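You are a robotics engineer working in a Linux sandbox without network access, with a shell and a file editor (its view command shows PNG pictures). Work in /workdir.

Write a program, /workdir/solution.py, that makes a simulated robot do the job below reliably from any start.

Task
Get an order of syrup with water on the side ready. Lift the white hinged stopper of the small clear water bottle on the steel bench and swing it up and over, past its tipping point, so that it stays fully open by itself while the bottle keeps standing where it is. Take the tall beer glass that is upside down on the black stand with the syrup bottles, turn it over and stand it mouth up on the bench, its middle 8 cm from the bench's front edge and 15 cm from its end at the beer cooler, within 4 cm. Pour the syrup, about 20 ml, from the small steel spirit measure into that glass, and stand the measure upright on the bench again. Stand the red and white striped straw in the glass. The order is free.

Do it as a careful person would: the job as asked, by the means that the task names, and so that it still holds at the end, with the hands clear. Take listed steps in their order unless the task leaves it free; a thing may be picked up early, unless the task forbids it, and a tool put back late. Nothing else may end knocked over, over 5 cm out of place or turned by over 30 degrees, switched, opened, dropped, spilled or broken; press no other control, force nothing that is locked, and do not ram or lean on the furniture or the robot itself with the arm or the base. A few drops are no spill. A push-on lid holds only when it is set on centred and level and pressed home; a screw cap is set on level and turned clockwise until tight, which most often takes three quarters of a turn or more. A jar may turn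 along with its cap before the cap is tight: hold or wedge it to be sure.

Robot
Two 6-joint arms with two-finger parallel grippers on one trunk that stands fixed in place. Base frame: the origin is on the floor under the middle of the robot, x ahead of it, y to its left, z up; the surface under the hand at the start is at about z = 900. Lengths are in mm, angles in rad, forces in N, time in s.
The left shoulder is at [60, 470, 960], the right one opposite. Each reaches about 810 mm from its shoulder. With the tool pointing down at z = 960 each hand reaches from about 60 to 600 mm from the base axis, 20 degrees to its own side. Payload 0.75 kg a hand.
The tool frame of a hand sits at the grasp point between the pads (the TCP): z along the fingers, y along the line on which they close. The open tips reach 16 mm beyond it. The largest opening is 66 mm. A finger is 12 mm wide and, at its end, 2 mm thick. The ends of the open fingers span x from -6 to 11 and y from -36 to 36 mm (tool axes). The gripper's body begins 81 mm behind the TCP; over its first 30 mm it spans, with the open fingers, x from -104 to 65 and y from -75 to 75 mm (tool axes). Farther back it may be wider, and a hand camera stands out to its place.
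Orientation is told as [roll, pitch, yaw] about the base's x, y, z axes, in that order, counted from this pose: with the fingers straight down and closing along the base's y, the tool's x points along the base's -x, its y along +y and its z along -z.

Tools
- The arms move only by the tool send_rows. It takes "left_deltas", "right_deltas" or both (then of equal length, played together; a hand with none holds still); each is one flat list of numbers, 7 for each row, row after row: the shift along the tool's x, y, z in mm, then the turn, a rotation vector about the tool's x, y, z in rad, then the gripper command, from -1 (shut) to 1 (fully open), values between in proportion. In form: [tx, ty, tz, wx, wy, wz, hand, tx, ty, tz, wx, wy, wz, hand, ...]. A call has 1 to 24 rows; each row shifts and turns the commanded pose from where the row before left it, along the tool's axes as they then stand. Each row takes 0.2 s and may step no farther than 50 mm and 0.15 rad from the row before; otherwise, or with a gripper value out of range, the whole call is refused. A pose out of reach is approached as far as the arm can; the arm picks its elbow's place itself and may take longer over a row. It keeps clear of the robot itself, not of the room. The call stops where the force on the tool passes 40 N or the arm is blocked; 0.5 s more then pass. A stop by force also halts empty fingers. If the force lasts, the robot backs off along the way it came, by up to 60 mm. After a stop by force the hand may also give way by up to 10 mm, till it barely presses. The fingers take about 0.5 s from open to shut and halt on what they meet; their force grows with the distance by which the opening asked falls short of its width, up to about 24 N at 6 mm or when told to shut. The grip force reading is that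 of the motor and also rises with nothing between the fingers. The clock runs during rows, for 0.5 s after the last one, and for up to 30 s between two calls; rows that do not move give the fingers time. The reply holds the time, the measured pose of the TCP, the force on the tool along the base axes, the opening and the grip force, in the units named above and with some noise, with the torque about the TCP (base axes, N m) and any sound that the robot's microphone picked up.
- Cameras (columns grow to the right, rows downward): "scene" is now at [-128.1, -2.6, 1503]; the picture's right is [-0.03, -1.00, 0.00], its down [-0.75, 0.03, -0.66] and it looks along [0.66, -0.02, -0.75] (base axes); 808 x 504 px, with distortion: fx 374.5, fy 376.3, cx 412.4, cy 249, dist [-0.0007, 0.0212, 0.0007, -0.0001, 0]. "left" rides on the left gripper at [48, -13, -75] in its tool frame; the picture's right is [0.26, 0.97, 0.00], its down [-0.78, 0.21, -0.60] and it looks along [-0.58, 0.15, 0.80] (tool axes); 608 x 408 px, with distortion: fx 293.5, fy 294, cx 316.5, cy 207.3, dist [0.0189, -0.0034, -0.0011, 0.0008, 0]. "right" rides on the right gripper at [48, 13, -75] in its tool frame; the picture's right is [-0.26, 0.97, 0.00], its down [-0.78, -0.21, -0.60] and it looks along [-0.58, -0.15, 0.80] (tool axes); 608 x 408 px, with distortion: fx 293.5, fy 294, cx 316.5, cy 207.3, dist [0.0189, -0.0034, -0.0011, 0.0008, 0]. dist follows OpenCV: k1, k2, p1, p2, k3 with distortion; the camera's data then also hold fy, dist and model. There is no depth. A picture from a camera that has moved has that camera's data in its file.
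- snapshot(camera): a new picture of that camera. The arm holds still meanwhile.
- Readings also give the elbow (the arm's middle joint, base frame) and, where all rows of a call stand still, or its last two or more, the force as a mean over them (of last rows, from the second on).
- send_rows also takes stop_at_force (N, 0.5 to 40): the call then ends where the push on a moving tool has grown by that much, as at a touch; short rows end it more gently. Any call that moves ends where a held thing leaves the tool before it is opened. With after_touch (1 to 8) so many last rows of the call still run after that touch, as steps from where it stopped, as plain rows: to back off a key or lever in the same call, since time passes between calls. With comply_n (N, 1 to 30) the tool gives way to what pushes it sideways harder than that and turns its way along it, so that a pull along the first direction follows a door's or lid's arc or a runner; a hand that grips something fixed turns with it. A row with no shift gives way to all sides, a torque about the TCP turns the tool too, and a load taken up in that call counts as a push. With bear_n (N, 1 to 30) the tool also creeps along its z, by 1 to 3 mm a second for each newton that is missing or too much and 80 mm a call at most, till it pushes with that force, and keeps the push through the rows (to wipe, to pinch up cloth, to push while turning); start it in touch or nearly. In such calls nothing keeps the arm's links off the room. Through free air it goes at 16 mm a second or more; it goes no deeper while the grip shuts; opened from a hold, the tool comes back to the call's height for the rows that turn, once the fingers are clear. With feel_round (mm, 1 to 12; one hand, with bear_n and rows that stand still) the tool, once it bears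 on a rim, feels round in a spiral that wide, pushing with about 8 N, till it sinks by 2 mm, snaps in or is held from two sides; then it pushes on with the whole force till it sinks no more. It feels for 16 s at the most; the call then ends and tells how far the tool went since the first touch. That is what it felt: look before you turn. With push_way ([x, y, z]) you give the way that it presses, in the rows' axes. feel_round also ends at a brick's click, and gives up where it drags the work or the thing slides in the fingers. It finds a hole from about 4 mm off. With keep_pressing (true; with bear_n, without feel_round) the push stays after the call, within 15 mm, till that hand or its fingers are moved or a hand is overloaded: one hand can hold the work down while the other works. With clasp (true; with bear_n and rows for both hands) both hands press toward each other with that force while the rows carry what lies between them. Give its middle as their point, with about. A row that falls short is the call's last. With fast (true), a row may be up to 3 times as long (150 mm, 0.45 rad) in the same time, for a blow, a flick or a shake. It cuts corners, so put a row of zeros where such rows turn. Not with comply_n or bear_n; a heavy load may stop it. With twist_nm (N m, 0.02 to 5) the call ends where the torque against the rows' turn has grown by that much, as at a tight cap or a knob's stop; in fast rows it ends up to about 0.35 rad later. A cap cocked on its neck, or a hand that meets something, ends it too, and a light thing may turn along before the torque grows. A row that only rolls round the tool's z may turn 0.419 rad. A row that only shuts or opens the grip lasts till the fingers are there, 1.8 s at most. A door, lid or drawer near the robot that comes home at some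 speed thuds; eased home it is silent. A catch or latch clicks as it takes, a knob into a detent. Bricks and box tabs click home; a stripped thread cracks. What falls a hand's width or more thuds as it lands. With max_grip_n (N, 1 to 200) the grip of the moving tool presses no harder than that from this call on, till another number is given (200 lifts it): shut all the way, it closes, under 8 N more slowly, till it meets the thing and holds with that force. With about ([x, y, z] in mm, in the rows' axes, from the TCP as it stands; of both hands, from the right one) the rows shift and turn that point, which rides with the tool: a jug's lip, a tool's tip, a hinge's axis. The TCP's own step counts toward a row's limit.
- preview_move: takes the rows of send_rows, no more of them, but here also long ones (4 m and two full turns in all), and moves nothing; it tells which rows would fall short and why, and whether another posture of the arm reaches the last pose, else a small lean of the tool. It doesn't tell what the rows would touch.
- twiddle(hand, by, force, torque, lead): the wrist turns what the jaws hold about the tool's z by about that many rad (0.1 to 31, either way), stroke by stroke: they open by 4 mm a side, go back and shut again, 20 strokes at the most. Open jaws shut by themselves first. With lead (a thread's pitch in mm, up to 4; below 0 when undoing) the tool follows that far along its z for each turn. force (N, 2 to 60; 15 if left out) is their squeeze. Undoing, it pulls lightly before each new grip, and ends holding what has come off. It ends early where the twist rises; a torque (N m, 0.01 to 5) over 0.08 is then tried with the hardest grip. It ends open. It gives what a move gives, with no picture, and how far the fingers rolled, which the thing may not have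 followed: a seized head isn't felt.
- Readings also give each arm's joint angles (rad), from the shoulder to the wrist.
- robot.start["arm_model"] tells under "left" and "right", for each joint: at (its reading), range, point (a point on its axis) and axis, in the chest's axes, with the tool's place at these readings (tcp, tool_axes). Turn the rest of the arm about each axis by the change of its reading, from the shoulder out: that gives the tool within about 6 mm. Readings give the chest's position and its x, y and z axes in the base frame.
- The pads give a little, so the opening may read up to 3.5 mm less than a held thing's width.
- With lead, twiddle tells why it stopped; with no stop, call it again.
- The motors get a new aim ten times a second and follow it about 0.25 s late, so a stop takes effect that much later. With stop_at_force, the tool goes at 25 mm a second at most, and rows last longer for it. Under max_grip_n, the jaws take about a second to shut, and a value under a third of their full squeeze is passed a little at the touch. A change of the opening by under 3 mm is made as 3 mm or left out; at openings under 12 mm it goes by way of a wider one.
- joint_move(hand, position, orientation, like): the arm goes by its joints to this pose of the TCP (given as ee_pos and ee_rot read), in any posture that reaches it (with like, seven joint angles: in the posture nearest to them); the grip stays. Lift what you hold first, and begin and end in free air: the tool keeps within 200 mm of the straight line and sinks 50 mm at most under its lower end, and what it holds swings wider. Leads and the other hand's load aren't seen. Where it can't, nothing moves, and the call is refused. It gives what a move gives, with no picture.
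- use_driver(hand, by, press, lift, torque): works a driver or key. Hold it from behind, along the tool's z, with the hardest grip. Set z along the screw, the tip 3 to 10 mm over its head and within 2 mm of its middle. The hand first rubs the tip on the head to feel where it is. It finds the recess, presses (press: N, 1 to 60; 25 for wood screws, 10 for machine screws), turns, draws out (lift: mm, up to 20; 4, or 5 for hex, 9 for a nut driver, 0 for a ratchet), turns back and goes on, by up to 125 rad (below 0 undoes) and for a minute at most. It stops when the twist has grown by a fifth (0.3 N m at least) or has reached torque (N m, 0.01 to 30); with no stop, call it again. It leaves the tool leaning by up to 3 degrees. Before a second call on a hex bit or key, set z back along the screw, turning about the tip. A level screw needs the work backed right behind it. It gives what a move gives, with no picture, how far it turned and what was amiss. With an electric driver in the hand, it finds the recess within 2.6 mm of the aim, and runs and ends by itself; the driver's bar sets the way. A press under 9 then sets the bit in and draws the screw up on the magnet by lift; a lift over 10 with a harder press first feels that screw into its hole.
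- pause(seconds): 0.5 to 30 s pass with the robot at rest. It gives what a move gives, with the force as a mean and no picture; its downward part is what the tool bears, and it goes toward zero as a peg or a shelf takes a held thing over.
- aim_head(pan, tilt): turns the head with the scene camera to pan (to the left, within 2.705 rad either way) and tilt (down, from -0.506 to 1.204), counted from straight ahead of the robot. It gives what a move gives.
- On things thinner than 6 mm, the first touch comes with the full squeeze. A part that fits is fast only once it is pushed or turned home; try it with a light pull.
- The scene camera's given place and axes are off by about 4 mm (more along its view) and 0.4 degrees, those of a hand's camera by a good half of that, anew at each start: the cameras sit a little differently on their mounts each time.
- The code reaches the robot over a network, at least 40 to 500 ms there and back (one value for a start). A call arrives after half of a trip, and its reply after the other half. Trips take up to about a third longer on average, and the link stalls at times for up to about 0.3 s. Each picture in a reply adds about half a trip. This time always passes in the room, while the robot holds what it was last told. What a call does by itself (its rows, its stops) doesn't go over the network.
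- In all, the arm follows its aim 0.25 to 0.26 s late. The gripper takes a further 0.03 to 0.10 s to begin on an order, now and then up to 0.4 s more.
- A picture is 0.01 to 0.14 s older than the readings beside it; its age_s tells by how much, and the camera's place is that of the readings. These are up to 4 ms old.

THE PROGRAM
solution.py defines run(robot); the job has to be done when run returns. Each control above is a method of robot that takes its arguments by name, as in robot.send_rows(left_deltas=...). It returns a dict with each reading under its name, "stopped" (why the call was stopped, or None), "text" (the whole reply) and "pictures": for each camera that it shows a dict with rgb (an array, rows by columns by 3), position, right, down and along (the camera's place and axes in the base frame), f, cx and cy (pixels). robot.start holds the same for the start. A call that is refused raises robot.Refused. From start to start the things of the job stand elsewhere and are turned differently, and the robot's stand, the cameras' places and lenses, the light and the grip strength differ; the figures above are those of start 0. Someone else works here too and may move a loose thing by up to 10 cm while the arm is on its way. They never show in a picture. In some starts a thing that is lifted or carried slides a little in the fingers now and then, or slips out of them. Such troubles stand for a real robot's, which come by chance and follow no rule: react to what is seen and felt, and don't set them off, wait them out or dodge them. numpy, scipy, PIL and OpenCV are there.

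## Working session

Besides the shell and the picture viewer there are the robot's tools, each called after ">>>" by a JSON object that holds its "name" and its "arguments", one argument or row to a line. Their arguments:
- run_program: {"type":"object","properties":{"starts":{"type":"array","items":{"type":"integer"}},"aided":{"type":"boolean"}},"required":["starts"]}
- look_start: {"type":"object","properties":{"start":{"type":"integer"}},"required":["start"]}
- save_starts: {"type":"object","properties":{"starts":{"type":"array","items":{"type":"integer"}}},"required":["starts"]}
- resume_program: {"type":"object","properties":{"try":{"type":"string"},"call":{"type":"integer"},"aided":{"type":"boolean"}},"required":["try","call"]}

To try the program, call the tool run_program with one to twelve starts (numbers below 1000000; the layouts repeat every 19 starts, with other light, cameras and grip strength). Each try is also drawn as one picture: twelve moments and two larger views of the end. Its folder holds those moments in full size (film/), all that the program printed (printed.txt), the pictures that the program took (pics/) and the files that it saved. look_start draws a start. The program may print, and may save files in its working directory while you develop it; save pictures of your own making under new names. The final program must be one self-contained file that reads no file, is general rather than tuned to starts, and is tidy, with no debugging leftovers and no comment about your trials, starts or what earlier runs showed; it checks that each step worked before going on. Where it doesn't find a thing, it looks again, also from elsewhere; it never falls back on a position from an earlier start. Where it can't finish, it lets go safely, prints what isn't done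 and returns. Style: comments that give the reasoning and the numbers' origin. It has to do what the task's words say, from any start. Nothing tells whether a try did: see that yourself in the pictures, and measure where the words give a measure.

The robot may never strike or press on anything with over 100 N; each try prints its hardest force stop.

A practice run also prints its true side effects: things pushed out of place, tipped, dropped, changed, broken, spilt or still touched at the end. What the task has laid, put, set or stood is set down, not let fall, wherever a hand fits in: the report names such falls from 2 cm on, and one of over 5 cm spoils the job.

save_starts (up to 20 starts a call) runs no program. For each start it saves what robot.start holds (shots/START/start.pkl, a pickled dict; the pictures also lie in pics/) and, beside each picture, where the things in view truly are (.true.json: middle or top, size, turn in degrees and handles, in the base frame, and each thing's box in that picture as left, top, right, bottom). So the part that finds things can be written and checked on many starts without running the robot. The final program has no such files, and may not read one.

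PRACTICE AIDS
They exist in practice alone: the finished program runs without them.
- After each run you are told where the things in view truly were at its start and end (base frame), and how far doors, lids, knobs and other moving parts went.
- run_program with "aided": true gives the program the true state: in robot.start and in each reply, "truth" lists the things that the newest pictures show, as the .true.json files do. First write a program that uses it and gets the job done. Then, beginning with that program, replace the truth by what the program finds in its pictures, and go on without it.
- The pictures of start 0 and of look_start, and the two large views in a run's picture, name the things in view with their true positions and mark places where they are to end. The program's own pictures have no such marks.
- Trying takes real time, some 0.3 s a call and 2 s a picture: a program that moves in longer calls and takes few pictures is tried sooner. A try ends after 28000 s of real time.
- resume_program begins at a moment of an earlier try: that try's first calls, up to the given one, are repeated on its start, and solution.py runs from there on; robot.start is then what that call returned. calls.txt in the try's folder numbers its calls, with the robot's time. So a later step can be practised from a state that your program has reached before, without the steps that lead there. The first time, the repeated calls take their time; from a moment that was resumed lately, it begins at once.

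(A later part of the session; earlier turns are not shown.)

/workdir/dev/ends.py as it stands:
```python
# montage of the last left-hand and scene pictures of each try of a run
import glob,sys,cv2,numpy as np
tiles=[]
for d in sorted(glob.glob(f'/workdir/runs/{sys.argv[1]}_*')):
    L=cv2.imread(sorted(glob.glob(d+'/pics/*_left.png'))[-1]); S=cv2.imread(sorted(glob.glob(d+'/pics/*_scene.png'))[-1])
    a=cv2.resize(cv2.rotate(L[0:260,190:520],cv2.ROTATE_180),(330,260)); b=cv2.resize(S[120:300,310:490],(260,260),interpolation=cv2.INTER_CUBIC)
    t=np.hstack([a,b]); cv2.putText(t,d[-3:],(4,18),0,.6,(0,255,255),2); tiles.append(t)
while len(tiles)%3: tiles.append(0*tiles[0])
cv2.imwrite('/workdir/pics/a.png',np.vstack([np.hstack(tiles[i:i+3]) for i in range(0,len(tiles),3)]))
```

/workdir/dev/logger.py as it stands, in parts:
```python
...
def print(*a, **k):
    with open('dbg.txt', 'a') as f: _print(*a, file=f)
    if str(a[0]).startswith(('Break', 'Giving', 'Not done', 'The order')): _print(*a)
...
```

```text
truly, at the start (base frame, mm): swing stopper middle [448.0, -20.0, 1143.0], turned to 0.0 degrees (shut 0.0, open 125.0); tall beer glass middle [538.0, 451.0, 979.0], turned 75.0 degrees; steel work bench top [620.0, -460.0, 900.0], turned -90.0 degrees; spirit measure middle [338.0, 64.0, 944.0], turned 94.0 degrees; paper straw middle [322.0, -163.0, 903.0], turned -11.0 degrees; black steel stand middle [733.0, 620.0, 450.0], turned -90.0 degrees; water flow lever middle [435.0, 563.0, 1274.0], turned to 80.0 degrees (shut 0.0, open 90.0); faceted tumbler middle [396.0, 601.0, 1021.0], turned -80.0 degrees; chilled water tap handle middle [403.0, 598.0, 1339.0], turned to 0.0 degrees (shut 0.0, open 48.0); paper towel middle [419.0, 638.0, 971.0], its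 own corners [[346.0, 775.0, 973.0], [346.0, 519.0, 947.0], [492.0, 512.0, 950.0], [492.0, 775.0, 974.0]], 96% lying open; drip tray grid middle [419.0, 651.0, 970.0], turned -90.0 degrees; syrup bottle cap middle [616.0, 431.0, 1206.0], turned -48.0 degrees; peach syrup bottle middle [616.0, 431.0, 1058.0], turned -48.0 degrees; bar spoon middle [535.0, -360.0, 904.0], turned -90.0 degrees; syrup bottle cap middle [701.0, 432.0, 1206.0], turned -28.0 degrees; braided beer hose middle [402.0, 512.0, 768.0]
truly, at the end (base frame, mm): swing stopper middle [424.0, -20.0, 1088.0], turned to 125.0 degrees (shut 0.0, open 125.0); tall beer glass middle [340.0, 135.0, 979.0], turned -1.0 degrees; spirit measure middle [446.0, 202.0, 944.0], turned 132.0 degrees; paper straw middle [329.0, 129.0, 1010.0], turned 40.0 degrees; black steel stand middle [733.0, 620.0, 450.0], turned -90.0 degrees; small water bottle middle [451.0, -21.0, 1023.0], turned -92.0 degrees; syrup bottle cap middle [616.0, 431.0, 1206.0], turned -48.0 degrees; card reader cancel key middle [555.0, 206.0, 925.0], slid to -0.0 (shut 0.0, open 2.0); card reader zero key middle [557.0, 190.0, 925.0], slid to -0.0 (shut 0.0, open 2.0); card reader seven key middle [571.0, 208.0, 928.0], slid to -0.0 (shut 0.0, open 2.0); card reader enter key middle [559.0, 173.0, 925.0], slid to -0.0 (shut 0.0, open 2.0); card reader eight key middle [573.0, 192.0, 928.0], slid to -0.0 (shut 0.0, open 2.0); chilled water tap handle middle [403.0, 598.0, 1339.0], turned to 0.0 degrees (shut 0.0, open 48.0); card reader four key middle [587.0, 211.0, 931.0], slid to -0.0 (shut 0.0, open 2.0); peach syrup bottle middle [616.0, 431.0, 1058.0], turned -48.0 degrees; card reader nine key middle [576.0, 176.0, 928.0], slid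 to -0.0 (shut 0.0, open 2.0)
truly, parts that move: swing stopper turns from 0 (shut) to 125 (open) degrees: 0 at the start, 0 to 125 on the way, 125 at the end; water flow lever turns from 0 (shut) to 90 (open) degrees: 80 at the start, 80 to 80 on the way, 80 at the end; chilled water tap handle turns from 0 (shut) to 48 (open) degrees: 0 at the start, 0 to 0 on the way, 0 at the end; beer tap handle turns from 0 (shut) to 48 (open) degrees: 0 at the start, 0 to 0 on the way, 0 at the end; card reader cancel key slides from 0 (shut) to 2 (open) mm: -0 at the start, -0 to -0 on the way, -0 at the end; card reader zero key slides from 0 (shut) to 2 (open) mm: -0 at the start, -0 to -0 on the way, -0 at the end; card reader enter key slides from 0 (shut) to 2 (open) mm: -0 at the start, -0 to -0 on the way, -0 at the end; card reader seven key slides from 0 (shut) to 2 (open) mm: -0 at the start, -0 to -0 on the way, -0 at the end
The order is ready.

start 158: the program ran to its end; ended at 487 s after 189 calls; force stops 0; side effects: none; picture: runs/027_start158/film.png
truly, at the start (base frame, mm): swing stopper middle [448.0, -20.0, 1143.0], turned to 0.0 degrees (shut 0.0, open 125.0); tall beer glass middle [538.0, 451.0, 979.0], turned 75.0 degrees; steel work bench top [620.0, -460.0, 900.0], turned -90.0 degrees; spirit measure middle [486.0, 144.0, 944.0], turned 93.0 degrees; paper straw middle [325.0, 38.0, 903.0], turned 8.0 degrees; black steel stand middle [733.0, 620.0, 450.0], turned -90.0 degrees; water flow lever middle [435.0, 563.0, 1274.0], turned to 80.0 degrees (shut 0.0, open 90.0); faceted tumbler middle [396.0, 601.0, 1021.0], turned -80.0 degrees; paper towel middle [419.0, 638.0, 971.0], its own corners [[346.0, 775.0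, 973.0], [346.0, 519.0, 947.0], [492.0, 512.0, 950.0], [492.0, 775.0, 974.0]], 96% lying open; drip tray grid middle [419.0, 651.0, 970.0], turned -90.0 degrees; syrup bottle cap middle [616.0, 431.0, 1206.0], turned -48.0 degrees; peach syrup bottle middle [616.0, 431.0, 1058.0], turned -48.0 degrees; bar spoon middle [535.0, -360.0, 904.0], turned -90.0 degrees; syrup bottle cap middle [701.0, 432.0, 1206.0], turned -28.0 degrees; braided beer hose middle [402.0, 512.0, 768.0]; tongs middle [625.0, -436.0, 915.0], turned -90.0 degrees
truly, at the end (base frame, mm): swing stopper middle [421.0, -22.0, 1088.0], turned to 125.0 degrees (shut 0.0, open 125.0); tall beer glass middle [353.0, 136.0, 979.0], turned -8.0 degrees; spirit measure middle [445.0, 210.0, 944.0], turned 69.0 degrees; paper straw middle [344.0, 135.0, 1009.0], turned 19.0 degrees; black steel stand middle [733.0, 620.0, 450.0], turned -90.0 degrees; small water bottle middle [447.0, -23.0, 1023.0], turned -91.0 degrees; syrup bottle cap middle [616.0, 431.0, 1206.0], turned -48.0 degrees; card reader cancel key middle [555.0, 206.0, 925.0], slid to -0.0 (shut 0.0, open 2.0); card reader zero key middle [557.0, 190.0, 925.0], slid to -0.0 (shut 0.0, open 2.0); card reader seven key middle [571.0, 208.0, 928.0], slid to -0.0 (shut 0.0, open 2.0); card reader enter key middle [559.0, 173.0, 925.0], slid to -0.0 (shut 0.0, open 2.0); card reader eight key middle [573.0, 192.0, 928.0], slid to -0.0 (shut 0.0, open 2.0); chilled water tap handle middle [403.0, 598.0, 1339.0], turned to 0.0 degrees (shut 0.0, open 48.0); peach syrup bottle middle [616.0, 431.0, 1058.0], turned -48.0 degrees; card reader four key middle [587.0, 211.0, 931.0], slid to -0.0 (shut 0.0, open 2.0); card reader nine key middle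 [576.0, 176.0, 928.0], slid to -0.0 (shut 0.0, open 2.0)
truly, parts that move: swing stopper turns from 0 (shut) to 125 (open) degrees: 0 at the start, 0 to 125 on the way, 125 at the end; water flow lever turns from 0 (shut) to 90 (open) degrees: 80 at the start, 80 to 80 on the way, 80 at the end; chilled water tap handle turns from 0 (shut) to 48 (open) degrees: 0 at the start, 0 to 0 on the way, 0 at the end; card reader cancel key slides from 0 (shut) to 2 (open) mm: -0 at the start, -0 to -0 on the way, -0 at the end; card reader zero key slides from 0 (shut) to 2 (open) mm: -0 at the start, -0 to -0 on the way, -0 at the end; top drawer slides from 0 (shut) to 475 (open) mm: 0 at the start, 0 to 0 on the way, 0 at the end; card reader seven key slides from 0 (shut) to 2 (open) mm: -0 at the start, -0 to -0 on the way, -0 at the end; card reader eight key slides from 0 (shut) to 2 (open) mm: -0 at the start, -0 to -0 on the way, -0 at the end
The order is ready.

start 159: the program ran to its end; ended at 434 s after 189 calls; force stops 0; side effects: none; picture: runs/027_start159/film.png
truly, at the start (base frame, mm): swing stopper middle [448.0, 30.0, 1143.0], turned to 0.0 degrees (shut 0.0, open 125.0); tall beer glass middle [538.0, 501.0, 979.0], turned 75.0 degrees; steel work bench top [620.0, -410.0, 900.0], turned -90.0 degrees; spirit measure middle [363.0, 100.0, 944.0], turned -124.0 degrees; paper straw middle [419.0, -93.0, 903.0], turned -167.0 degrees; black steel stand middle [733.0, 670.0, 450.0], turned -90.0 degrees; faceted tumbler middle [396.0, 651.0, 1021.0], turned -80.0 degrees; chilled water tap handle middle [403.0, 648.0, 1339.0], turned to 0.0 degrees (shut 0.0, open 48.0); paper towel middle [419.0, 688.0, 971.0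], its own corners [[346.0, 825.0, 973.0], [346.0, 569.0, 947.0], [492.0, 562.0, 950.0], [492.0, 825.0, 974.0]], 96% lying open; syrup bottle cap middle [616.0, 481.0, 1206.0], turned -48.0 degrees; drip tray grid middle [419.0, 701.0, 970.0], turned -90.0 degrees; peach syrup bottle middle [616.0, 481.0, 1058.0], turned -48.0 degrees; bar spoon middle [535.0, -310.0, 904.0], turned -90.0 degrees; syrup bottle cap middle [701.0, 482.0, 1206.0], turned -28.0 degrees; card reader cancel key middle [555.0, 256.0, 925.0], slid to -0.0 (shut 0.0, open 2.0); card reader seven key middle [571.0, 258.0, 928.0], slid to -0.0 (shut 0.0, open 2.0)
truly, at the end (base frame, mm): swing stopper middle [422.0, 29.0, 1088.0], turned to 125.0 degrees (shut 0.0, open 125.0); tall beer glass middle [337.0, 187.0, 979.0], turned 4.0 degrees; spirit measure middle [363.0, 98.0, 944.0], turned -123.0 degrees; paper straw middle [329.0, 182.0, 1010.0], turned -134.0 degrees; black steel stand middle [733.0, 670.0, 450.0], turned -90.0 degrees; small water bottle middle [449.0, 29.0, 1023.0], turned -92.0 degrees; syrup bottle cap middle [616.0, 481.0, 1206.0], turned -48.0 degrees; card reader cancel key middle [555.0, 256.0, 925.0], slid to -0.0 (shut 0.0, open 2.0); card reader zero key middle [557.0, 240.0, 925.0], slid to -0.0 (shut 0.0, open 2.0); card reader seven key middle [571.0, 258.0, 928.0], slid to -0.0 (shut 0.0, open 2.0); card reader enter key middle [559.0, 223.0, 925.0], slid to -0.0 (shut 0.0, open 2.0); chilled water tap handle middle [403.0, 648.0, 1339.0], turned to 0.0 degrees (shut 0.0, open 48.0); card reader eight key middle [573.0, 242.0, 928.0], slid to -0.0 (shut 0.0, open 2.0); peach syrup bottle middle [616.0, 481.0, 1058.0], turned -48.0 degrees; card reader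 four key middle [587.0, 261.0, 931.0], slid to -0.0 (shut 0.0, open 2.0); card reader nine key middle [576.0, 226.0, 928.0], slid to -0.0 (shut 0.0, open 2.0)
truly, parts that move: swing stopper turns from 0 (shut) to 125 (open) degrees: 0 at the start, 0 to 125 on the way, 125 at the end; chilled water tap handle turns from 0 (shut) to 48 (open) degrees: 0 at the start, 0 to 0 on the way, 0 at the end; card reader cancel key slides from 0 (shut) to 2 (open) mm: -0 at the start, -0 to -0 on the way, -0 at the end; card reader seven key slides from 0 (shut) to 2 (open) mm: -0 at the start, -0 to -0 on the way, -0 at the end; card reader zero key slides from 0 (shut) to 2 (open) mm: -0 at the start, -0 to -0 on the way, -0 at the end; card reader enter key slides from 0 (shut) to 2 (open) mm: -0 at the start, -0 to -0 on the way, -0 at the end; card reader eight key slides from 0 (shut) to 2 (open) mm: -0 at the start, -0 to -0 on the way, -0 at the end; kitchen scale tare button slides from 0 (shut) to 2 (open) mm: -0 at the start, -0 to -0 on the way, -0 at the end
The order is ready.

start 160: the program ran to its end; ended at 492 s after 205 calls; force stops 0; side effects: none; picture: runs/027_start160/film.png
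truly, at the start (base frame, mm): swing stopper middle [498.0, -20.0, 1143.0], turned to 0.0 degrees (shut 0.0, open 125.0); tall beer glass middle [588.0, 451.0, 979.0], turned 75.0 degrees; steel work bench top [670.0, -460.0, 900.0], turned -90.0 degrees; spirit measure middle [502.0, 73.0, 944.0], turned -46.0 degrees; paper straw middle [354.0, -115.0, 903.0], turned -133.0 degrees; black steel stand middle [784.0, 620.0, 450.0], turned -90.0 degrees; water flow lever middle [485.0, 563.0, 1274.0], turned to 80.0 degrees (shut 0.0, open 90.0); faceted tumbler middle [446.0, 601.0, 1021.0], turned -80.0 degrees; paper towel middle [469.0, 638.0, 971.0], its own corners [[396.0, 775.0, 973.0], [396.0, 519.0, 947.0], [542.0, 512.0, 950.0], [542.0, 775.0, 974.0]], 96% lying open; drip tray grid middle [469.0, 651.0, 970.0], turned -90.0 degrees; syrup bottle cap middle [666.0, 431.0, 1206.0], turned -48.0 degrees; bar spoon middle [585.0, -360.0, 904.0], turned -90.0 degrees; peach syrup bottle middle [666.0, 431.0, 1058.0], turned -48.0 degrees; braided beer hose middle [452.0, 512.0, 768.0]; bucket bail middle [406.0, 645.0, 771.0], turned to -0.0 degrees (shut 0.0, open 170.0)
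truly, at the end (base frame, mm): swing stopper middle [474.0, -20.0, 1088.0], turned to 125.0 degrees (shut 0.0, open 125.0); tall beer glass middle [393.0, 140.0, 979.0], turned -7.0 degrees; steel work bench top [670.0, -460.0, 900.0], turned -90.0 degrees; spirit measure middle [503.0, 202.0, 944.0], turned -41.0 degrees; paper straw middle [385.0, 133.0, 1010.0], turned -143.0 degrees; black steel stand middle [784.0, 620.0, 450.0], turned -90.0 degrees; small water bottle middle [501.0, -21.0, 1023.0], turned -92.0 degrees; syrup bottle cap middle [666.0, 431.0, 1206.0], turned -48.0 degrees; card reader cancel key middle [605.0, 206.0, 925.0], slid to -0.0 (shut 0.0, open 2.0); card reader zero key middle [607.0, 190.0, 925.0], slid to -0.0 (shut 0.0, open 2.0); card reader seven key middle [621.0, 208.0, 928.0], slid to -0.0 (shut 0.0, open 2.0); card reader enter key middle [609.0, 173.0, 925.0], slid to -0.0 (shut 0.0, open 2.0); chilled water tap handle middle [453.0, 598.0, 1339.0], turned to 0.0 degrees (shut 0.0, open 48.0); card reader eight key middle [623.0, 192.0, 928.0], slid to -0.0 (shut 0.0, open 2.0); peach syrup bottle middle [666.0, 431.0, 1058.0], turned -48.0 degrees; card reader four key middle [637.0, 211.0, 931.0], slid to -0.0 (shut 0.0, open 2.0)
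truly, parts that move: swing stopper turns from 0 (shut) to 125 (open) degrees: 0 at the start, 0 to 125 on the way, 125 at the end; water flow lever turns from 0 (shut) to 90 (open) degrees: 80 at the start, 80 to 80 on the way, 80 at the end; bucket bail turns from 0 (shut) to 170 (open) degrees: -0 at the start, -0 to -0 on the way, -0 at the end; chilled water tap handle turns from 0 (shut) to 48 (open) degrees: 0 at the start, 0 to 0 on the way, 0 at the end; card reader cancel key slides from 0 (shut) to 2 (open) mm: -0 at the start, -0 to -0 on the way, -0 at the end; card reader zero key slides from 0 (shut) to 2 (open) mm: -0 at the start, -0 to -0 on the way, -0 at the end; card reader enter key slides from 0 (shut) to 2 (open) mm: -0 at the start, -0 to -0 on the way, -0 at the end; card reader seven key slides from 0 (shut) to 2 (open) mm: -0 at the start, -0 to -0 on the way, -0 at the end
The order is ready.

start 161: the program ran to its end; ended at 501 s after 205 calls; force stops 0; side effects: none; picture: runs/027_start161/film.png
truly, at the start (base frame, mm): swing stopper middle [498.0, -20.0, 1143.0], turned to 0.0 degrees (shut 0.0, open 125.0); tall beer glass middle [588.0, 451.0, 979.0], turned 75.0 degrees; steel work bench top [670.0, -460.0, 900.0], turned -90.0 degrees; spirit measure middle [463.0, 65.0, 944.0], turned 157.0 degrees; paper straw middle [369.0, -175.0, 903.0], turned -141.0 degrees; black steel stand middle [784.0, 620.0, 450.0], turned -90.0 degrees; water flow lever middle [485.0, 563.0, 1274.0], turned to 80.0 degrees (shut 0.0, open 90.0); faceted tumbler middle [446.0, 601.0, 1021.0], turned -80.0 degrees; paper towel middle [469.0, 638.0, 971.0], its own corners [[396.0, 775.0, 973.0], [396.0, 519.0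, 947.0], [542.0, 512.0, 950.0], [542.0, 775.0, 974.0]], 96% lying open; drip tray grid middle [469.0, 651.0, 970.0], turned -90.0 degrees; syrup bottle cap middle [666.0, 431.0, 1206.0], turned -48.0 degrees; bar spoon middle [585.0, -360.0, 904.0], turned -90.0 degrees; peach syrup bottle middle [666.0, 431.0, 1058.0], turned -48.0 degrees; braided beer hose middle [452.0, 512.0, 768.0]; bucket bail middle [406.0, 645.0, 771.0], turned to -0.0 degrees (shut 0.0, open 170.0)
truly, at the end (base frame, mm): swing stopper middle [467.0, -24.0, 1088.0], turned to 125.0 degrees (shut 0.0, open 125.0); tall beer glass middle [390.0, 139.0, 979.0], turned -5.0 degrees; spirit measure middle [499.0, 201.0, 944.0], turned 168.0 degrees; paper straw middle [381.0, 133.0, 1010.0], turned -143.0 degrees; black steel stand middle [784.0, 620.0, 450.0], turned -90.0 degrees; small water bottle middle [494.0, -25.0, 1023.0], turned -92.0 degrees; syrup bottle cap middle [666.0, 431.0, 1206.0], turned -48.0 degrees; card reader cancel key middle [605.0, 206.0, 925.0], slid to -0.0 (shut 0.0, open 2.0); card reader zero key middle [607.0, 190.0, 925.0], slid to -0.0 (shut 0.0, open 2.0); card reader seven key middle [621.0, 208.0, 928.0], slid to -0.0 (shut 0.0, open 2.0); chilled water tap handle middle [453.0, 598.0, 1339.0], turned to 0.0 degrees (shut 0.0, open 48.0); card reader enter key middle [609.0, 173.0, 925.0], slid to -0.0 (shut 0.0, open 2.0); card reader eight key middle [623.0, 192.0, 928.0], slid to -0.0 (shut 0.0, open 2.0); peach syrup bottle middle [666.0, 431.0, 1058.0], turned -48.0 degrees; card reader four key middle [637.0, 211.0, 931.0], slid to -0.0 (shut 0.0, open 2.0); faceted tumbler middle [446.0, 601.0, 1021.0], turned -80.0 degrees
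truly, parts that move: swing stopper turns from 0 (shut) to 125 (open) degrees: 0 at the start, 0 to 125 on the way, 125 at the end; water flow lever turns from 0 (shut) to 90 (open) degrees: 80 at the start, 80 to 80 on the way, 80 at the end; bucket bail turns from 0 (shut) to 170 (open) degrees: -0 at the start, -0 to -0 on the way, -0 at the end; chilled water tap handle turns from 0 (shut) to 48 (open) degrees: 0 at the start, 0 to 0 on the way, 0 at the end; card reader cancel key slides from 0 (shut) to 2 (open) mm: -0 at the start, -0 to -0 on the way, -0 at the end; card reader zero key slides from 0 (shut) to 2 (open) mm: -0 at the start, -0 to -0 on the way, -0 at the end; card reader enter key slides from 0 (shut) to 2 (open) mm: -0 at the start, -0 to -0 on the way, -0 at the end; card reader seven key slides from 0 (shut) to 2 (open) mm: -0 at the start, -0 to -0 on the way, -0 at the end
The order is ready.

start 162: the program ran to its end; ended at 475 s after 181 calls; force stops 0; side effects: none; picture: runs/027_start162/film.png
truly, at the start (base frame, mm): swing stopper middle [448.0, -20.0, 1143.0], turned to 0.0 degrees (shut 0.0, open 125.0); tall beer glass middle [538.0, 451.0, 979.0], turned 75.0 degrees; steel work bench top [620.0, -460.0, 900.0], turned -90.0 degrees; spirit measure middle [436.0, 194.0, 944.0], turned 106.0 degrees; paper straw middle [285.0, -140.0, 903.0], turned 96.0 degrees; black steel stand middle [733.0, 620.0, 450.0], turned -90.0 degrees; faceted tumbler middle [396.0, 601.0, 1021.0], turned -80.0 degrees; chilled water tap handle middle [403.0, 598.0, 1339.0], turned to 0.0 degrees (shut 0.0, open 48.0); paper towel middle [419.0, 638.0, 971.0], its own corners [[346.0, 775.0, 973.0], [346.0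, 519.0, 947.0], [492.0, 512.0, 950.0], [492.0, 775.0, 974.0]], 96% lying open; drip tray grid middle [419.0, 651.0, 970.0], turned -90.0 degrees; beer tap handle middle [403.0, 683.0, 1345.0], turned to 0.0 degrees (shut 0.0, open 48.0); syrup bottle cap middle [616.0, 431.0, 1206.0], turned -48.0 degrees; peach syrup bottle middle [616.0, 431.0, 1058.0], turned -48.0 degrees; bar spoon middle [535.0, -360.0, 904.0], turned -90.0 degrees; syrup bottle cap middle [701.0, 432.0, 1206.0], turned -28.0 degrees; braided beer hose middle [402.0, 512.0, 768.0]
truly, at the end (base frame, mm): swing stopper middle [421.0, -23.0, 1088.0], turned to 125.0 degrees (shut 0.0, open 125.0); tall beer glass middle [342.0, 139.0, 979.0], turned -6.0 degrees; spirit measure middle [436.0, 194.0, 944.0], turned 106.0 degrees; paper straw middle [333.0, 135.0, 1010.0], turned -151.0 degrees; black steel stand middle [733.0, 620.0, 450.0], turned -90.0 degrees; small water bottle middle [447.0, -23.0, 1023.0], turned -91.0 degrees; syrup bottle cap middle [616.0, 431.0, 1206.0], turned -48.0 degrees; card reader cancel key middle [555.0, 206.0, 925.0], slid to -0.0 (shut 0.0, open 2.0); card reader zero key middle [557.0, 190.0, 925.0], slid to -0.0 (shut 0.0, open 2.0); card reader seven key middle [571.0, 208.0, 928.0], slid to -0.0 (shut 0.0, open 2.0); card reader enter key middle [559.0, 173.0, 925.0], slid to -0.0 (shut 0.0, open 2.0); card reader eight key middle [573.0, 192.0, 928.0], slid to -0.0 (shut 0.0, open 2.0); chilled water tap handle middle [403.0, 598.0, 1339.0], turned to 0.0 degrees (shut 0.0, open 48.0); peach syrup bottle middle [616.0, 431.0, 1058.0], turned -48.0 degrees; card reader four key middle [587.0, 211.0, 931.0], slid to -0.0 (shut 0.0, open 2.0); card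 reader nine key middle [576.0, 176.0, 928.0], slid to -0.0 (shut 0.0, open 2.0)
truly, parts that move: swing stopper turns from 0 (shut) to 125 (open) degrees: 0 at the start, 0 to 125 on the way, 125 at the end; chilled water tap handle turns from 0 (shut) to 48 (open) degrees: 0 at the start, 0 to 0 on the way, 0 at the end; beer tap handle turns from 0 (shut) to 48 (open) degrees: 0 at the start, 0 to 0 on the way, 0 at the end; card reader cancel key slides from 0 (shut) to 2 (open) mm: -0 at the start, -0 to -0 on the way, -0 at the end; card reader zero key slides from 0 (shut) to 2 (open) mm: -0 at the start, -0 to -0 on the way, -0 at the end; card reader enter key slides from 0 (shut) to 2 (open) mm: -0 at the start, -0 to -0 on the way, -0 at the end; card reader seven key slides from 0 (shut) to 2 (open) mm: -0 at the start, -0 to -0 on the way, -0 at the end; card reader eight key slides from 0 (shut) to 2 (open) mm: -0 at the start, -0 to -0 on the way, -0 at the end
The order is ready.

start 163: the program ran to its end; ended at 480 s after 189 calls; force stops 0; side effects: none; picture: runs/027_start163/film.png
truly, at the start (base frame, mm): swing stopper middle [548.0, -20.0, 1143.0], turned to 0.0 degrees (shut 0.0, open 125.0); tall beer glass middle [638.0, 451.0, 979.0], turned 75.0 degrees; steel work bench top [720.0, -460.0, 900.0], turned -90.0 degrees; spirit measure middle [557.0, 175.0, 944.0], turned -104.0 degrees; paper straw middle [499.0, -156.0, 903.0], turned -39.0 degrees; black steel stand middle [834.0, 620.0, 450.0], turned -90.0 degrees; faceted tumbler middle [496.0, 601.0, 1021.0], turned -80.0 degrees; water flow lever middle [535.0, 563.0, 1274.0], turned to 80.0 degrees (shut 0.0, open 90.0); chilled water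 tap handle middle [503.0, 598.0, 1339.0], turned to 0.0 degrees (shut 0.0, open 48.0); beer flow lever middle [535.0, 648.0, 1274.0], turned to 80.0 degrees (shut 0.0, open 90.0); paper towel middle [519.0, 638.0, 971.0], its own corners [[446.0, 775.0, 973.0], [446.0, 519.0, 947.0], [592.0, 512.0, 950.0], [592.0, 775.0, 974.0]], 96% lying open; drip tray grid middle [519.0, 651.0, 970.0], turned -90.0 degrees; syrup bottle cap middle [716.0, 431.0, 1206.0], turned -48.0 degrees; bar spoon middle [635.0, -360.0, 904.0], turned -90.0 degrees; peach syrup bottle middle [716.0, 431.0, 1058.0], turned -48.0 degrees; braided beer hose middle [502.0, 512.0, 768.0]
truly, at the end (base frame, mm): swing stopper middle [527.0, -16.0, 1088.0], turned to 125.0 degrees (shut 0.0, open 125.0); tall beer glass middle [444.0, 140.0, 979.0], turned 0.0 degrees; spirit measure middle [558.0, 173.0, 944.0], turned -108.0 degrees; paper straw middle [438.0, 133.0, 1010.0], turned 42.0 degrees; black steel stand middle [834.0, 620.0, 450.0], turned -90.0 degrees; small water bottle middle [554.0, -17.0, 1023.0], turned -92.0 degrees; syrup bottle cap middle [716.0, 431.0, 1206.0], turned -48.0 degrees; card reader cancel key middle [655.0, 206.0, 925.0], slid to -0.0 (shut 0.0, open 2.0); card reader zero key middle [657.0, 190.0, 925.0], slid to -0.0 (shut 0.0, open 2.0); card reader seven key middle [671.0, 208.0, 928.0], slid to -0.0 (shut 0.0, open 2.0); card reader enter key middle [659.0, 173.0, 925.0], slid to -0.0 (shut 0.0, open 2.0); card reader eight key middle [673.0, 192.0, 928.0], slid to -0.0 (shut 0.0, open 2.0); chilled water tap handle middle [503.0, 598.0, 1339.0], turned to 0.0 degrees (shut 0.0, open 48.0); card reader four key middle [687.0, 211.0, 931.0], slid to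 -0.0 (shut 0.0, open 2.0); peach syrup bottle middle [716.0, 431.0, 1058.0], turned -48.0 degrees; card reader nine key middle [676.0, 176.0, 928.0], slid to -0.0 (shut 0.0, open 2.0)
truly, parts that move: swing stopper turns from 0 (shut) to 125 (open) degrees: 0 at the start, 0 to 125 on the way, 125 at the end; water flow lever turns from 0 (shut) to 90 (open) degrees: 80 at the start, 80 to 80 on the way, 80 at the end; chilled water tap handle turns from 0 (shut) to 48 (open) degrees: 0 at the start, 0 to 0 on the way, 0 at the end; beer flow lever turns from 0 (shut) to 90 (open) degrees: 80 at the start, 80 to 80 on the way, 80 at the end; beer tap handle turns from 0 (shut) to 48 (open) degrees: 0 at the start, 0 to 0 on the way, 0 at the end; card reader seven key slides from 0 (shut) to 2 (open) mm: -0 at the start, -0 to -0 on the way, -0 at the end; card reader eight key slides from 0 (shut) to 2 (open) mm: -0 at the start, -0 to -0 on the way, -0 at the end; card reader nine key slides from 0 (shut) to 2 (open) mm: -0 at the start, -0 to -0 on the way, -0 at the end
The order is ready.

start 164: the program ran to its end; ended at 444 s after 199 calls; force stops 0; side effects: none; picture: runs/027_start164/film.png
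truly, at the start (base frame, mm): swing stopper middle [498.0, -20.0, 1143.0], turned to 0.0 degrees (shut 0.0, open 125.0); tall beer glass middle [588.0, 451.0, 979.0], turned 75.0 degrees; steel work bench top [670.0, -460.0, 900.0], turned -90.0 degrees; spirit measure middle [466.0, 191.0, 944.0], turned -95.0 degrees; paper straw middle [371.0, -46.0, 903.0], turned 152.0 degrees; black steel stand middle [784.0, 620.0, 450.0], turned -90.0 degrees; water flow lever middle [485.0, 563.0, 1274.0], turned to 80.0 degrees (shut 0.0, open 90.0); faceted tumbler middle [446.0, 601.0, 1021.0], turned -80.0 degrees; chilled water tap handle middle [453.0, 598.0, 1339.0], turned to 0.0 degrees (shut 0.0, open 48.0); paper towel middle [469.0, 638.0, 971.0], its own corners [[396.0, 775.0, 973.0], [396.0, 519.0, 947.0], [542.0, 512.0, 950.0], [542.0, 775.0, 974.0]], 96% lying open; drip tray grid middle [469.0, 651.0, 970.0], turned -90.0 degrees; syrup bottle cap middle [666.0, 431.0, 1206.0], turned -48.0 degrees; bar spoon middle [585.0, -360.0, 904.0], turned -90.0 degrees; peach syrup bottle middle [666.0, 431.0, 1058.0], turned -48.0 degrees; braided beer hose middle [452.0, 512.0, 768.0]; bucket bail middle [406.0, 645.0, 771.0], turned to -0.0 degrees (shut 0.0, open 170.0)
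truly, at the end (base frame, mm): swing stopper middle [473.0, -22.0, 1088.0], turned to 125.0 degrees (shut 0.0, open 125.0); tall beer glass middle [390.0, 138.0, 979.0], turned -9.0 degrees; spirit measure middle [467.0, 191.0, 944.0], turned -96.0 degrees; paper straw middle [387.0, 148.0, 1010.0], turned 120.0 degrees; black steel stand middle [784.0, 620.0, 450.0], turned -90.0 degrees; small water bottle middle [500.0, -22.0, 1023.0], turned -91.0 degrees; syrup bottle cap middle [666.0, 431.0, 1206.0], turned -48.0 degrees; card reader cancel key middle [605.0, 206.0, 925.0], slid to -0.0 (shut 0.0, open 2.0); card reader zero key middle [607.0, 190.0, 925.0], slid to -0.0 (shut 0.0, open 2.0); card reader seven key middle [621.0, 208.0, 928.0], slid to -0.0 (shut 0.0, open 2.0); card reader enter key middle [609.0, 173.0, 925.0], slid to -0.0 (shut 0.0, open 2.0); card reader eight key middle [623.0, 192.0, 928.0], slid to -0.0 (shut 0.0, open 2.0); chilled water tap handle middle [453.0, 598.0, 1339.0], turned to 0.0 degrees (shut 0.0, open 48.0); card reader four key middle [637.0, 211.0, 931.0], slid to -0.0 (shut 0.0, open 2.0); peach syrup bottle middle [666.0, 431.0, 1058.0], turned -48.0 degrees; card reader nine key middle [626.0, 176.0, 928.0], slid to -0.0 (shut 0.0, open 2.0)
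truly, parts that move: swing stopper turns from 0 (shut) to 125 (open) degrees: 0 at the start, 0 to 125 on the way, 125 at the end; water flow lever turns from 0 (shut) to 90 (open) degrees: 80 at the start, 80 to 80 on the way, 80 at the end; chilled water tap handle turns from 0 (shut) to 48 (open) degrees: 0 at the start, 0 to 0 on the way, 0 at the end; bucket bail turns from 0 (shut) to 170 (open) degrees: -0 at the start, -0 to -0 on the way, -0 at the end; beer tap handle turns from 0 (shut) to 48 (open) degrees: 0 at the start, 0 to 0 on the way, 0 at the end; card reader cancel key slides from 0 (shut) to 2 (open) mm: -0 at the start, -0 to -0 on the way, -0 at the end; card reader zero key slides from 0 (shut) to 2 (open) mm: -0 at the start, -0 to -0 on the way, -0 at the end; card reader enter key slides from 0 (shut) to 2 (open) mm: -0 at the start, -0 to -0 on the way, -0 at the end
Breaking off stand_straw: the straw isn't where it was.
The order is ready.

start 165: the program ran to its end; ended at 438 s after 180 calls; force stops 0; side effects: none; picture: runs/027_start165/film.png
truly, at the start (base frame, mm): swing stopper middle [548.0, -20.0, 1143.0], turned to 0.0 degrees (shut 0.0, open 125.0); tall beer glass middle [638.0, 451.0, 979.0], turned 75.0 degrees; steel work bench top [720.0, -460.0, 900.0], turned -90.0 degrees; spirit measure middle [568.0, 199.0, 944.0], turned 0.0 degrees; paper straw middle [444.0, -39.0, 903.0], turned -123.0 degrees; black steel stand middle [834.0, 620.0, 450.0], turned -90.0 degrees; faceted tumbler middle [496.0, 601.0, 1021.0], turned -80.0 degrees; water flow lever middle [535.0, 563.0, 1274.0], turned to 80.0 degrees (shut 0.0, open 90.0); paper towel middle [519.0, 638.0, 971.0], its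 own corners [[446.0, 775.0, 973.0], [446.0, 519.0, 947.0], [592.0, 512.0, 950.0], [592.0, 775.0, 974.0]], 96% lying open; drip tray grid middle [519.0, 651.0, 970.0], turned -90.0 degrees; syrup bottle cap middle [716.0, 431.0, 1206.0], turned -48.0 degrees; bar spoon middle [635.0, -360.0, 904.0], turned -90.0 degrees; peach syrup bottle middle [716.0, 431.0, 1058.0], turned -48.0 degrees; braided beer hose middle [502.0, 512.0, 768.0]
truly, at the end (base frame, mm): swing stopper middle [527.0, -16.0, 1088.0], turned to 125.0 degrees (shut 0.0, open 125.0); tall beer glass middle [440.0, 139.0, 979.0], turned -9.0 degrees; spirit measure middle [568.0, 198.0, 944.0], turned 8.0 degrees; paper straw middle [431.0, 134.0, 1010.0], turned -149.0 degrees; black steel stand middle [834.0, 620.0, 450.0], turned -90.0 degrees; small water bottle middle [554.0, -18.0, 1023.0], turned -94.0 degrees; syrup bottle cap middle [716.0, 431.0, 1206.0], turned -48.0 degrees; card reader cancel key middle [655.0, 206.0, 925.0], slid to -0.0 (shut 0.0, open 2.0); card reader zero key middle [657.0, 190.0, 925.0], slid to -0.0 (shut 0.0, open 2.0); card reader seven key middle [671.0, 208.0, 928.0], slid to -0.0 (shut 0.0, open 2.0); card reader enter key middle [659.0, 173.0, 925.0], slid to -0.0 (shut 0.0, open 2.0); chilled water tap handle middle [503.0, 598.0, 1339.0], turned to 0.0 degrees (shut 0.0, open 48.0); card reader eight key middle [673.0, 192.0, 928.0], slid to -0.0 (shut 0.0, open 2.0); peach syrup bottle middle [716.0, 431.0, 1058.0], turned -48.0 degrees; card reader four key middle [687.0, 211.0, 931.0], slid to -0.0 (shut 0.0, open 2.0); faceted tumbler middle [496.0, 601.0, 1021.0], turned -80.0 degrees
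truly, parts that move: swing stopper turns from 0 (shut) to 125 (open) degrees: 0 at the start, 0 to 125 on the way, 125 at the end; water flow lever turns from 0 (shut) to 90 (open) degrees: 80 at the start, 80 to 80 on the way, 80 at the end; chilled water tap handle turns from 0 (shut) to 48 (open) degrees: 0 at the start, 0 to 0 on the way, 0 at the end; beer flow lever turns from 0 (shut) to 90 (open) degrees: 80 at the start, 80 to 80 on the way, 80 at the end; beer tap handle turns from 0 (shut) to 48 (open) degrees: 0 at the start, 0 to 0 on the way, 0 at the end; card reader zero key slides from 0 (shut) to 2 (open) mm: -0 at the start, -0 to -0 on the way, -0 at the end; card reader enter key slides from 0 (shut) to 2 (open) mm: -0 at the start, -0 to -0 on the way, -0 at the end; card reader cancel key slides from 0 (shut) to 2 (open) mm: -0 at the start, -0 to -0 on the way, -0 at the end
The order is ready.
```

```bash
cd /workdir/dev; python3 ends.py 027; python3 vol.py 027
```

```text
154 width 42.2 depth 15.5 -> 22 ml
155 width 38.2 depth 18.3 -> 21 ml
156 width 44.8 depth 15.0 -> 24 ml
157 width 48.7 depth 15.0 -> 28 ml
158 width 44.6 depth 15.8 -> 25 ml
159 width 42.5 depth 16.1 -> 23 ml
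160 width 44.5 depth 42.3 -> 66 ml
161 width 48.0 depth 14.9 -> 27 ml
162 width 43.0 depth 16.6 -> 24 ml
163 width 44.2 depth 15.4 -> 24 ml
164 width 45.4 depth 15.2 -> 25 ml
165 width 44.5 depth 14.2 -> 22 ml
```

View /workdir/pics/a.png

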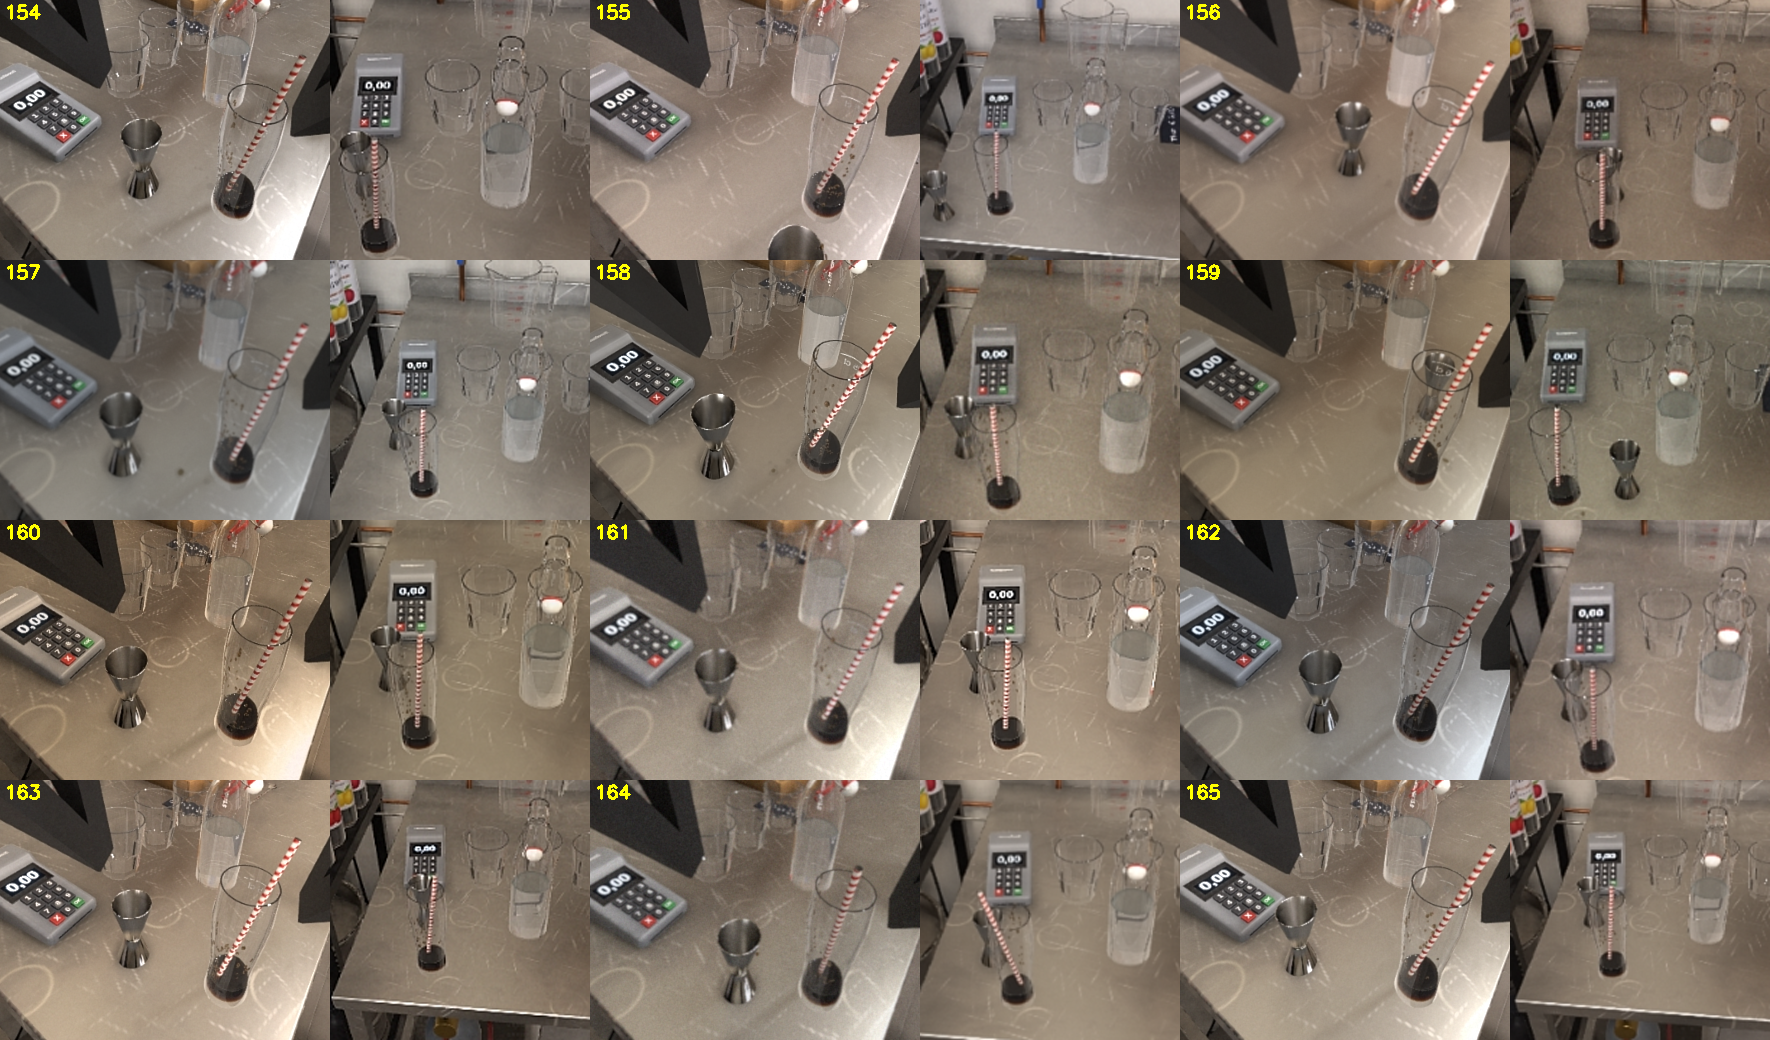

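```bash
cd /workdir/dev; python3 - <<'E'
import glob,cv2,numpy as np
rows=[]
for d in ('026_start151','027_start164'):
    S=sorted(glob.glob(f'/workdir/runs/{d}/pics/*_scene.png'))
    rows.append(np.hstack([cv2.resize(cv2.imread(f)[170:380,370:600],(345,315),interpolation=cv2.INTER_CUBIC) for f in S[-6:-3]])); print([f[-13:] for f in S[-6:-3]])
R=[cv2.resize(cv2.rotate(cv2.imread(sorted(glob.glob(f'/workdir/runs/027_start{s}/pics/*_right.png'))[-1])[40:197,300:472],cv2.ROTATE_180),(345,315),interpolation=cv2.INTER_CUBIC) for s in (160,161,162)]
cv2.imwrite('/workdir/pics/a.png',np.vstack(rows+[np.hstack(R)]))
E
```

```text
['177_scene.png', '183_scene.png', '191_scene.png']
['173_scene.png', '180_scene.png', '189_scene.png']
```

View /workdir/pics/a.png

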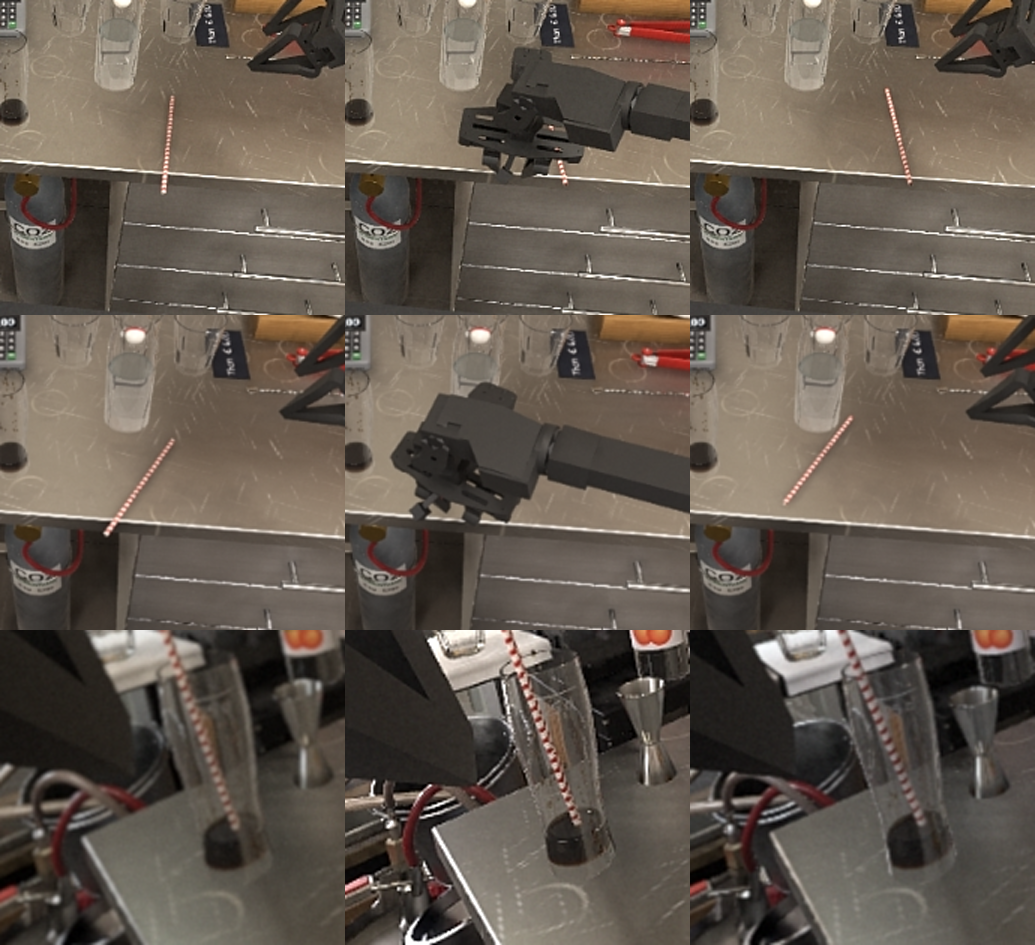

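```bash
cd /workdir; cmp solution.py dev/final_a.py && grep -n "open(\|pickle\|truth\|#D\|time\.\|TODO" solution.py; grep -n -i "start\b.*#\|#.*\bstarts\?\b\|#.*\b\(tried\|trial\|earlier\|run\|runs\|practice\)\b" solution.py; grep -o "# .*" solution.py | grep -v -- "---" | cut -c1-125 | sed -n 1,200p | grep -i "measured\|from \|score\|about" | head -40
```

```text
1346:        """Sees how the held thing lies in the fingers; tells whether it has slid since the last time."""
654:    # The front edge gleams. The drawers' edges below it run the same way, but seem nearer.
# From commanded against read joint angles: friction makes a joint trail by PLAY on either side
# The hand's shape in tool axes, from the task's figures and from pictures of one hand taken by
# mm a pixel in the views of the bench from above
# Expected size of each unknown, from the task's figures: the scene camera's shift and turn,
# The soft limit at 1 mm keeps a falsely matched picture from winning.
# Coming from the right, the end is the first long step from light steel to dark. Medians
# From close by, reflections streak the walls lengthwise, so the rings count for more.
# from behind, only its near half shows
# Sizes are measured in close pictures. The glass is held where it is slim and straight, near its
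# is its far end; it is held 20 from the other, and will stand out of the glass by 50.
# The swing stopper, measured in close pictures: the hinge's height over the bench, and the
# distances from the hinge of the dome's centre and of the red seal.
# One half of the shut stopper's wire, from the hinge: toward where it swings, aside, and up.
# its slide along and across itself, and its turn about the tool's y
# Space that the arms stay out of, measured in pictures from the bench's front corner at the
# Poses for calibrating, as (place from the bench's corner, yaw, down, roll): they all show the
# Scores from which a match counts as a sighting: between what the things score and their look-alikes.
# a thing that is this far from where it was expected has been moved; less is corrected
# bare glass has about 0
# It would topple from 20 degrees on; the foot's height shows no better than to 10.
# from the bench's corner: the task's 8 and 15 cm
# from so near, it scores about 0.55
# Free places for the measure, from the bench's corner. At the last two the hand overhangs an
# its angle shows to about 3 degrees
```

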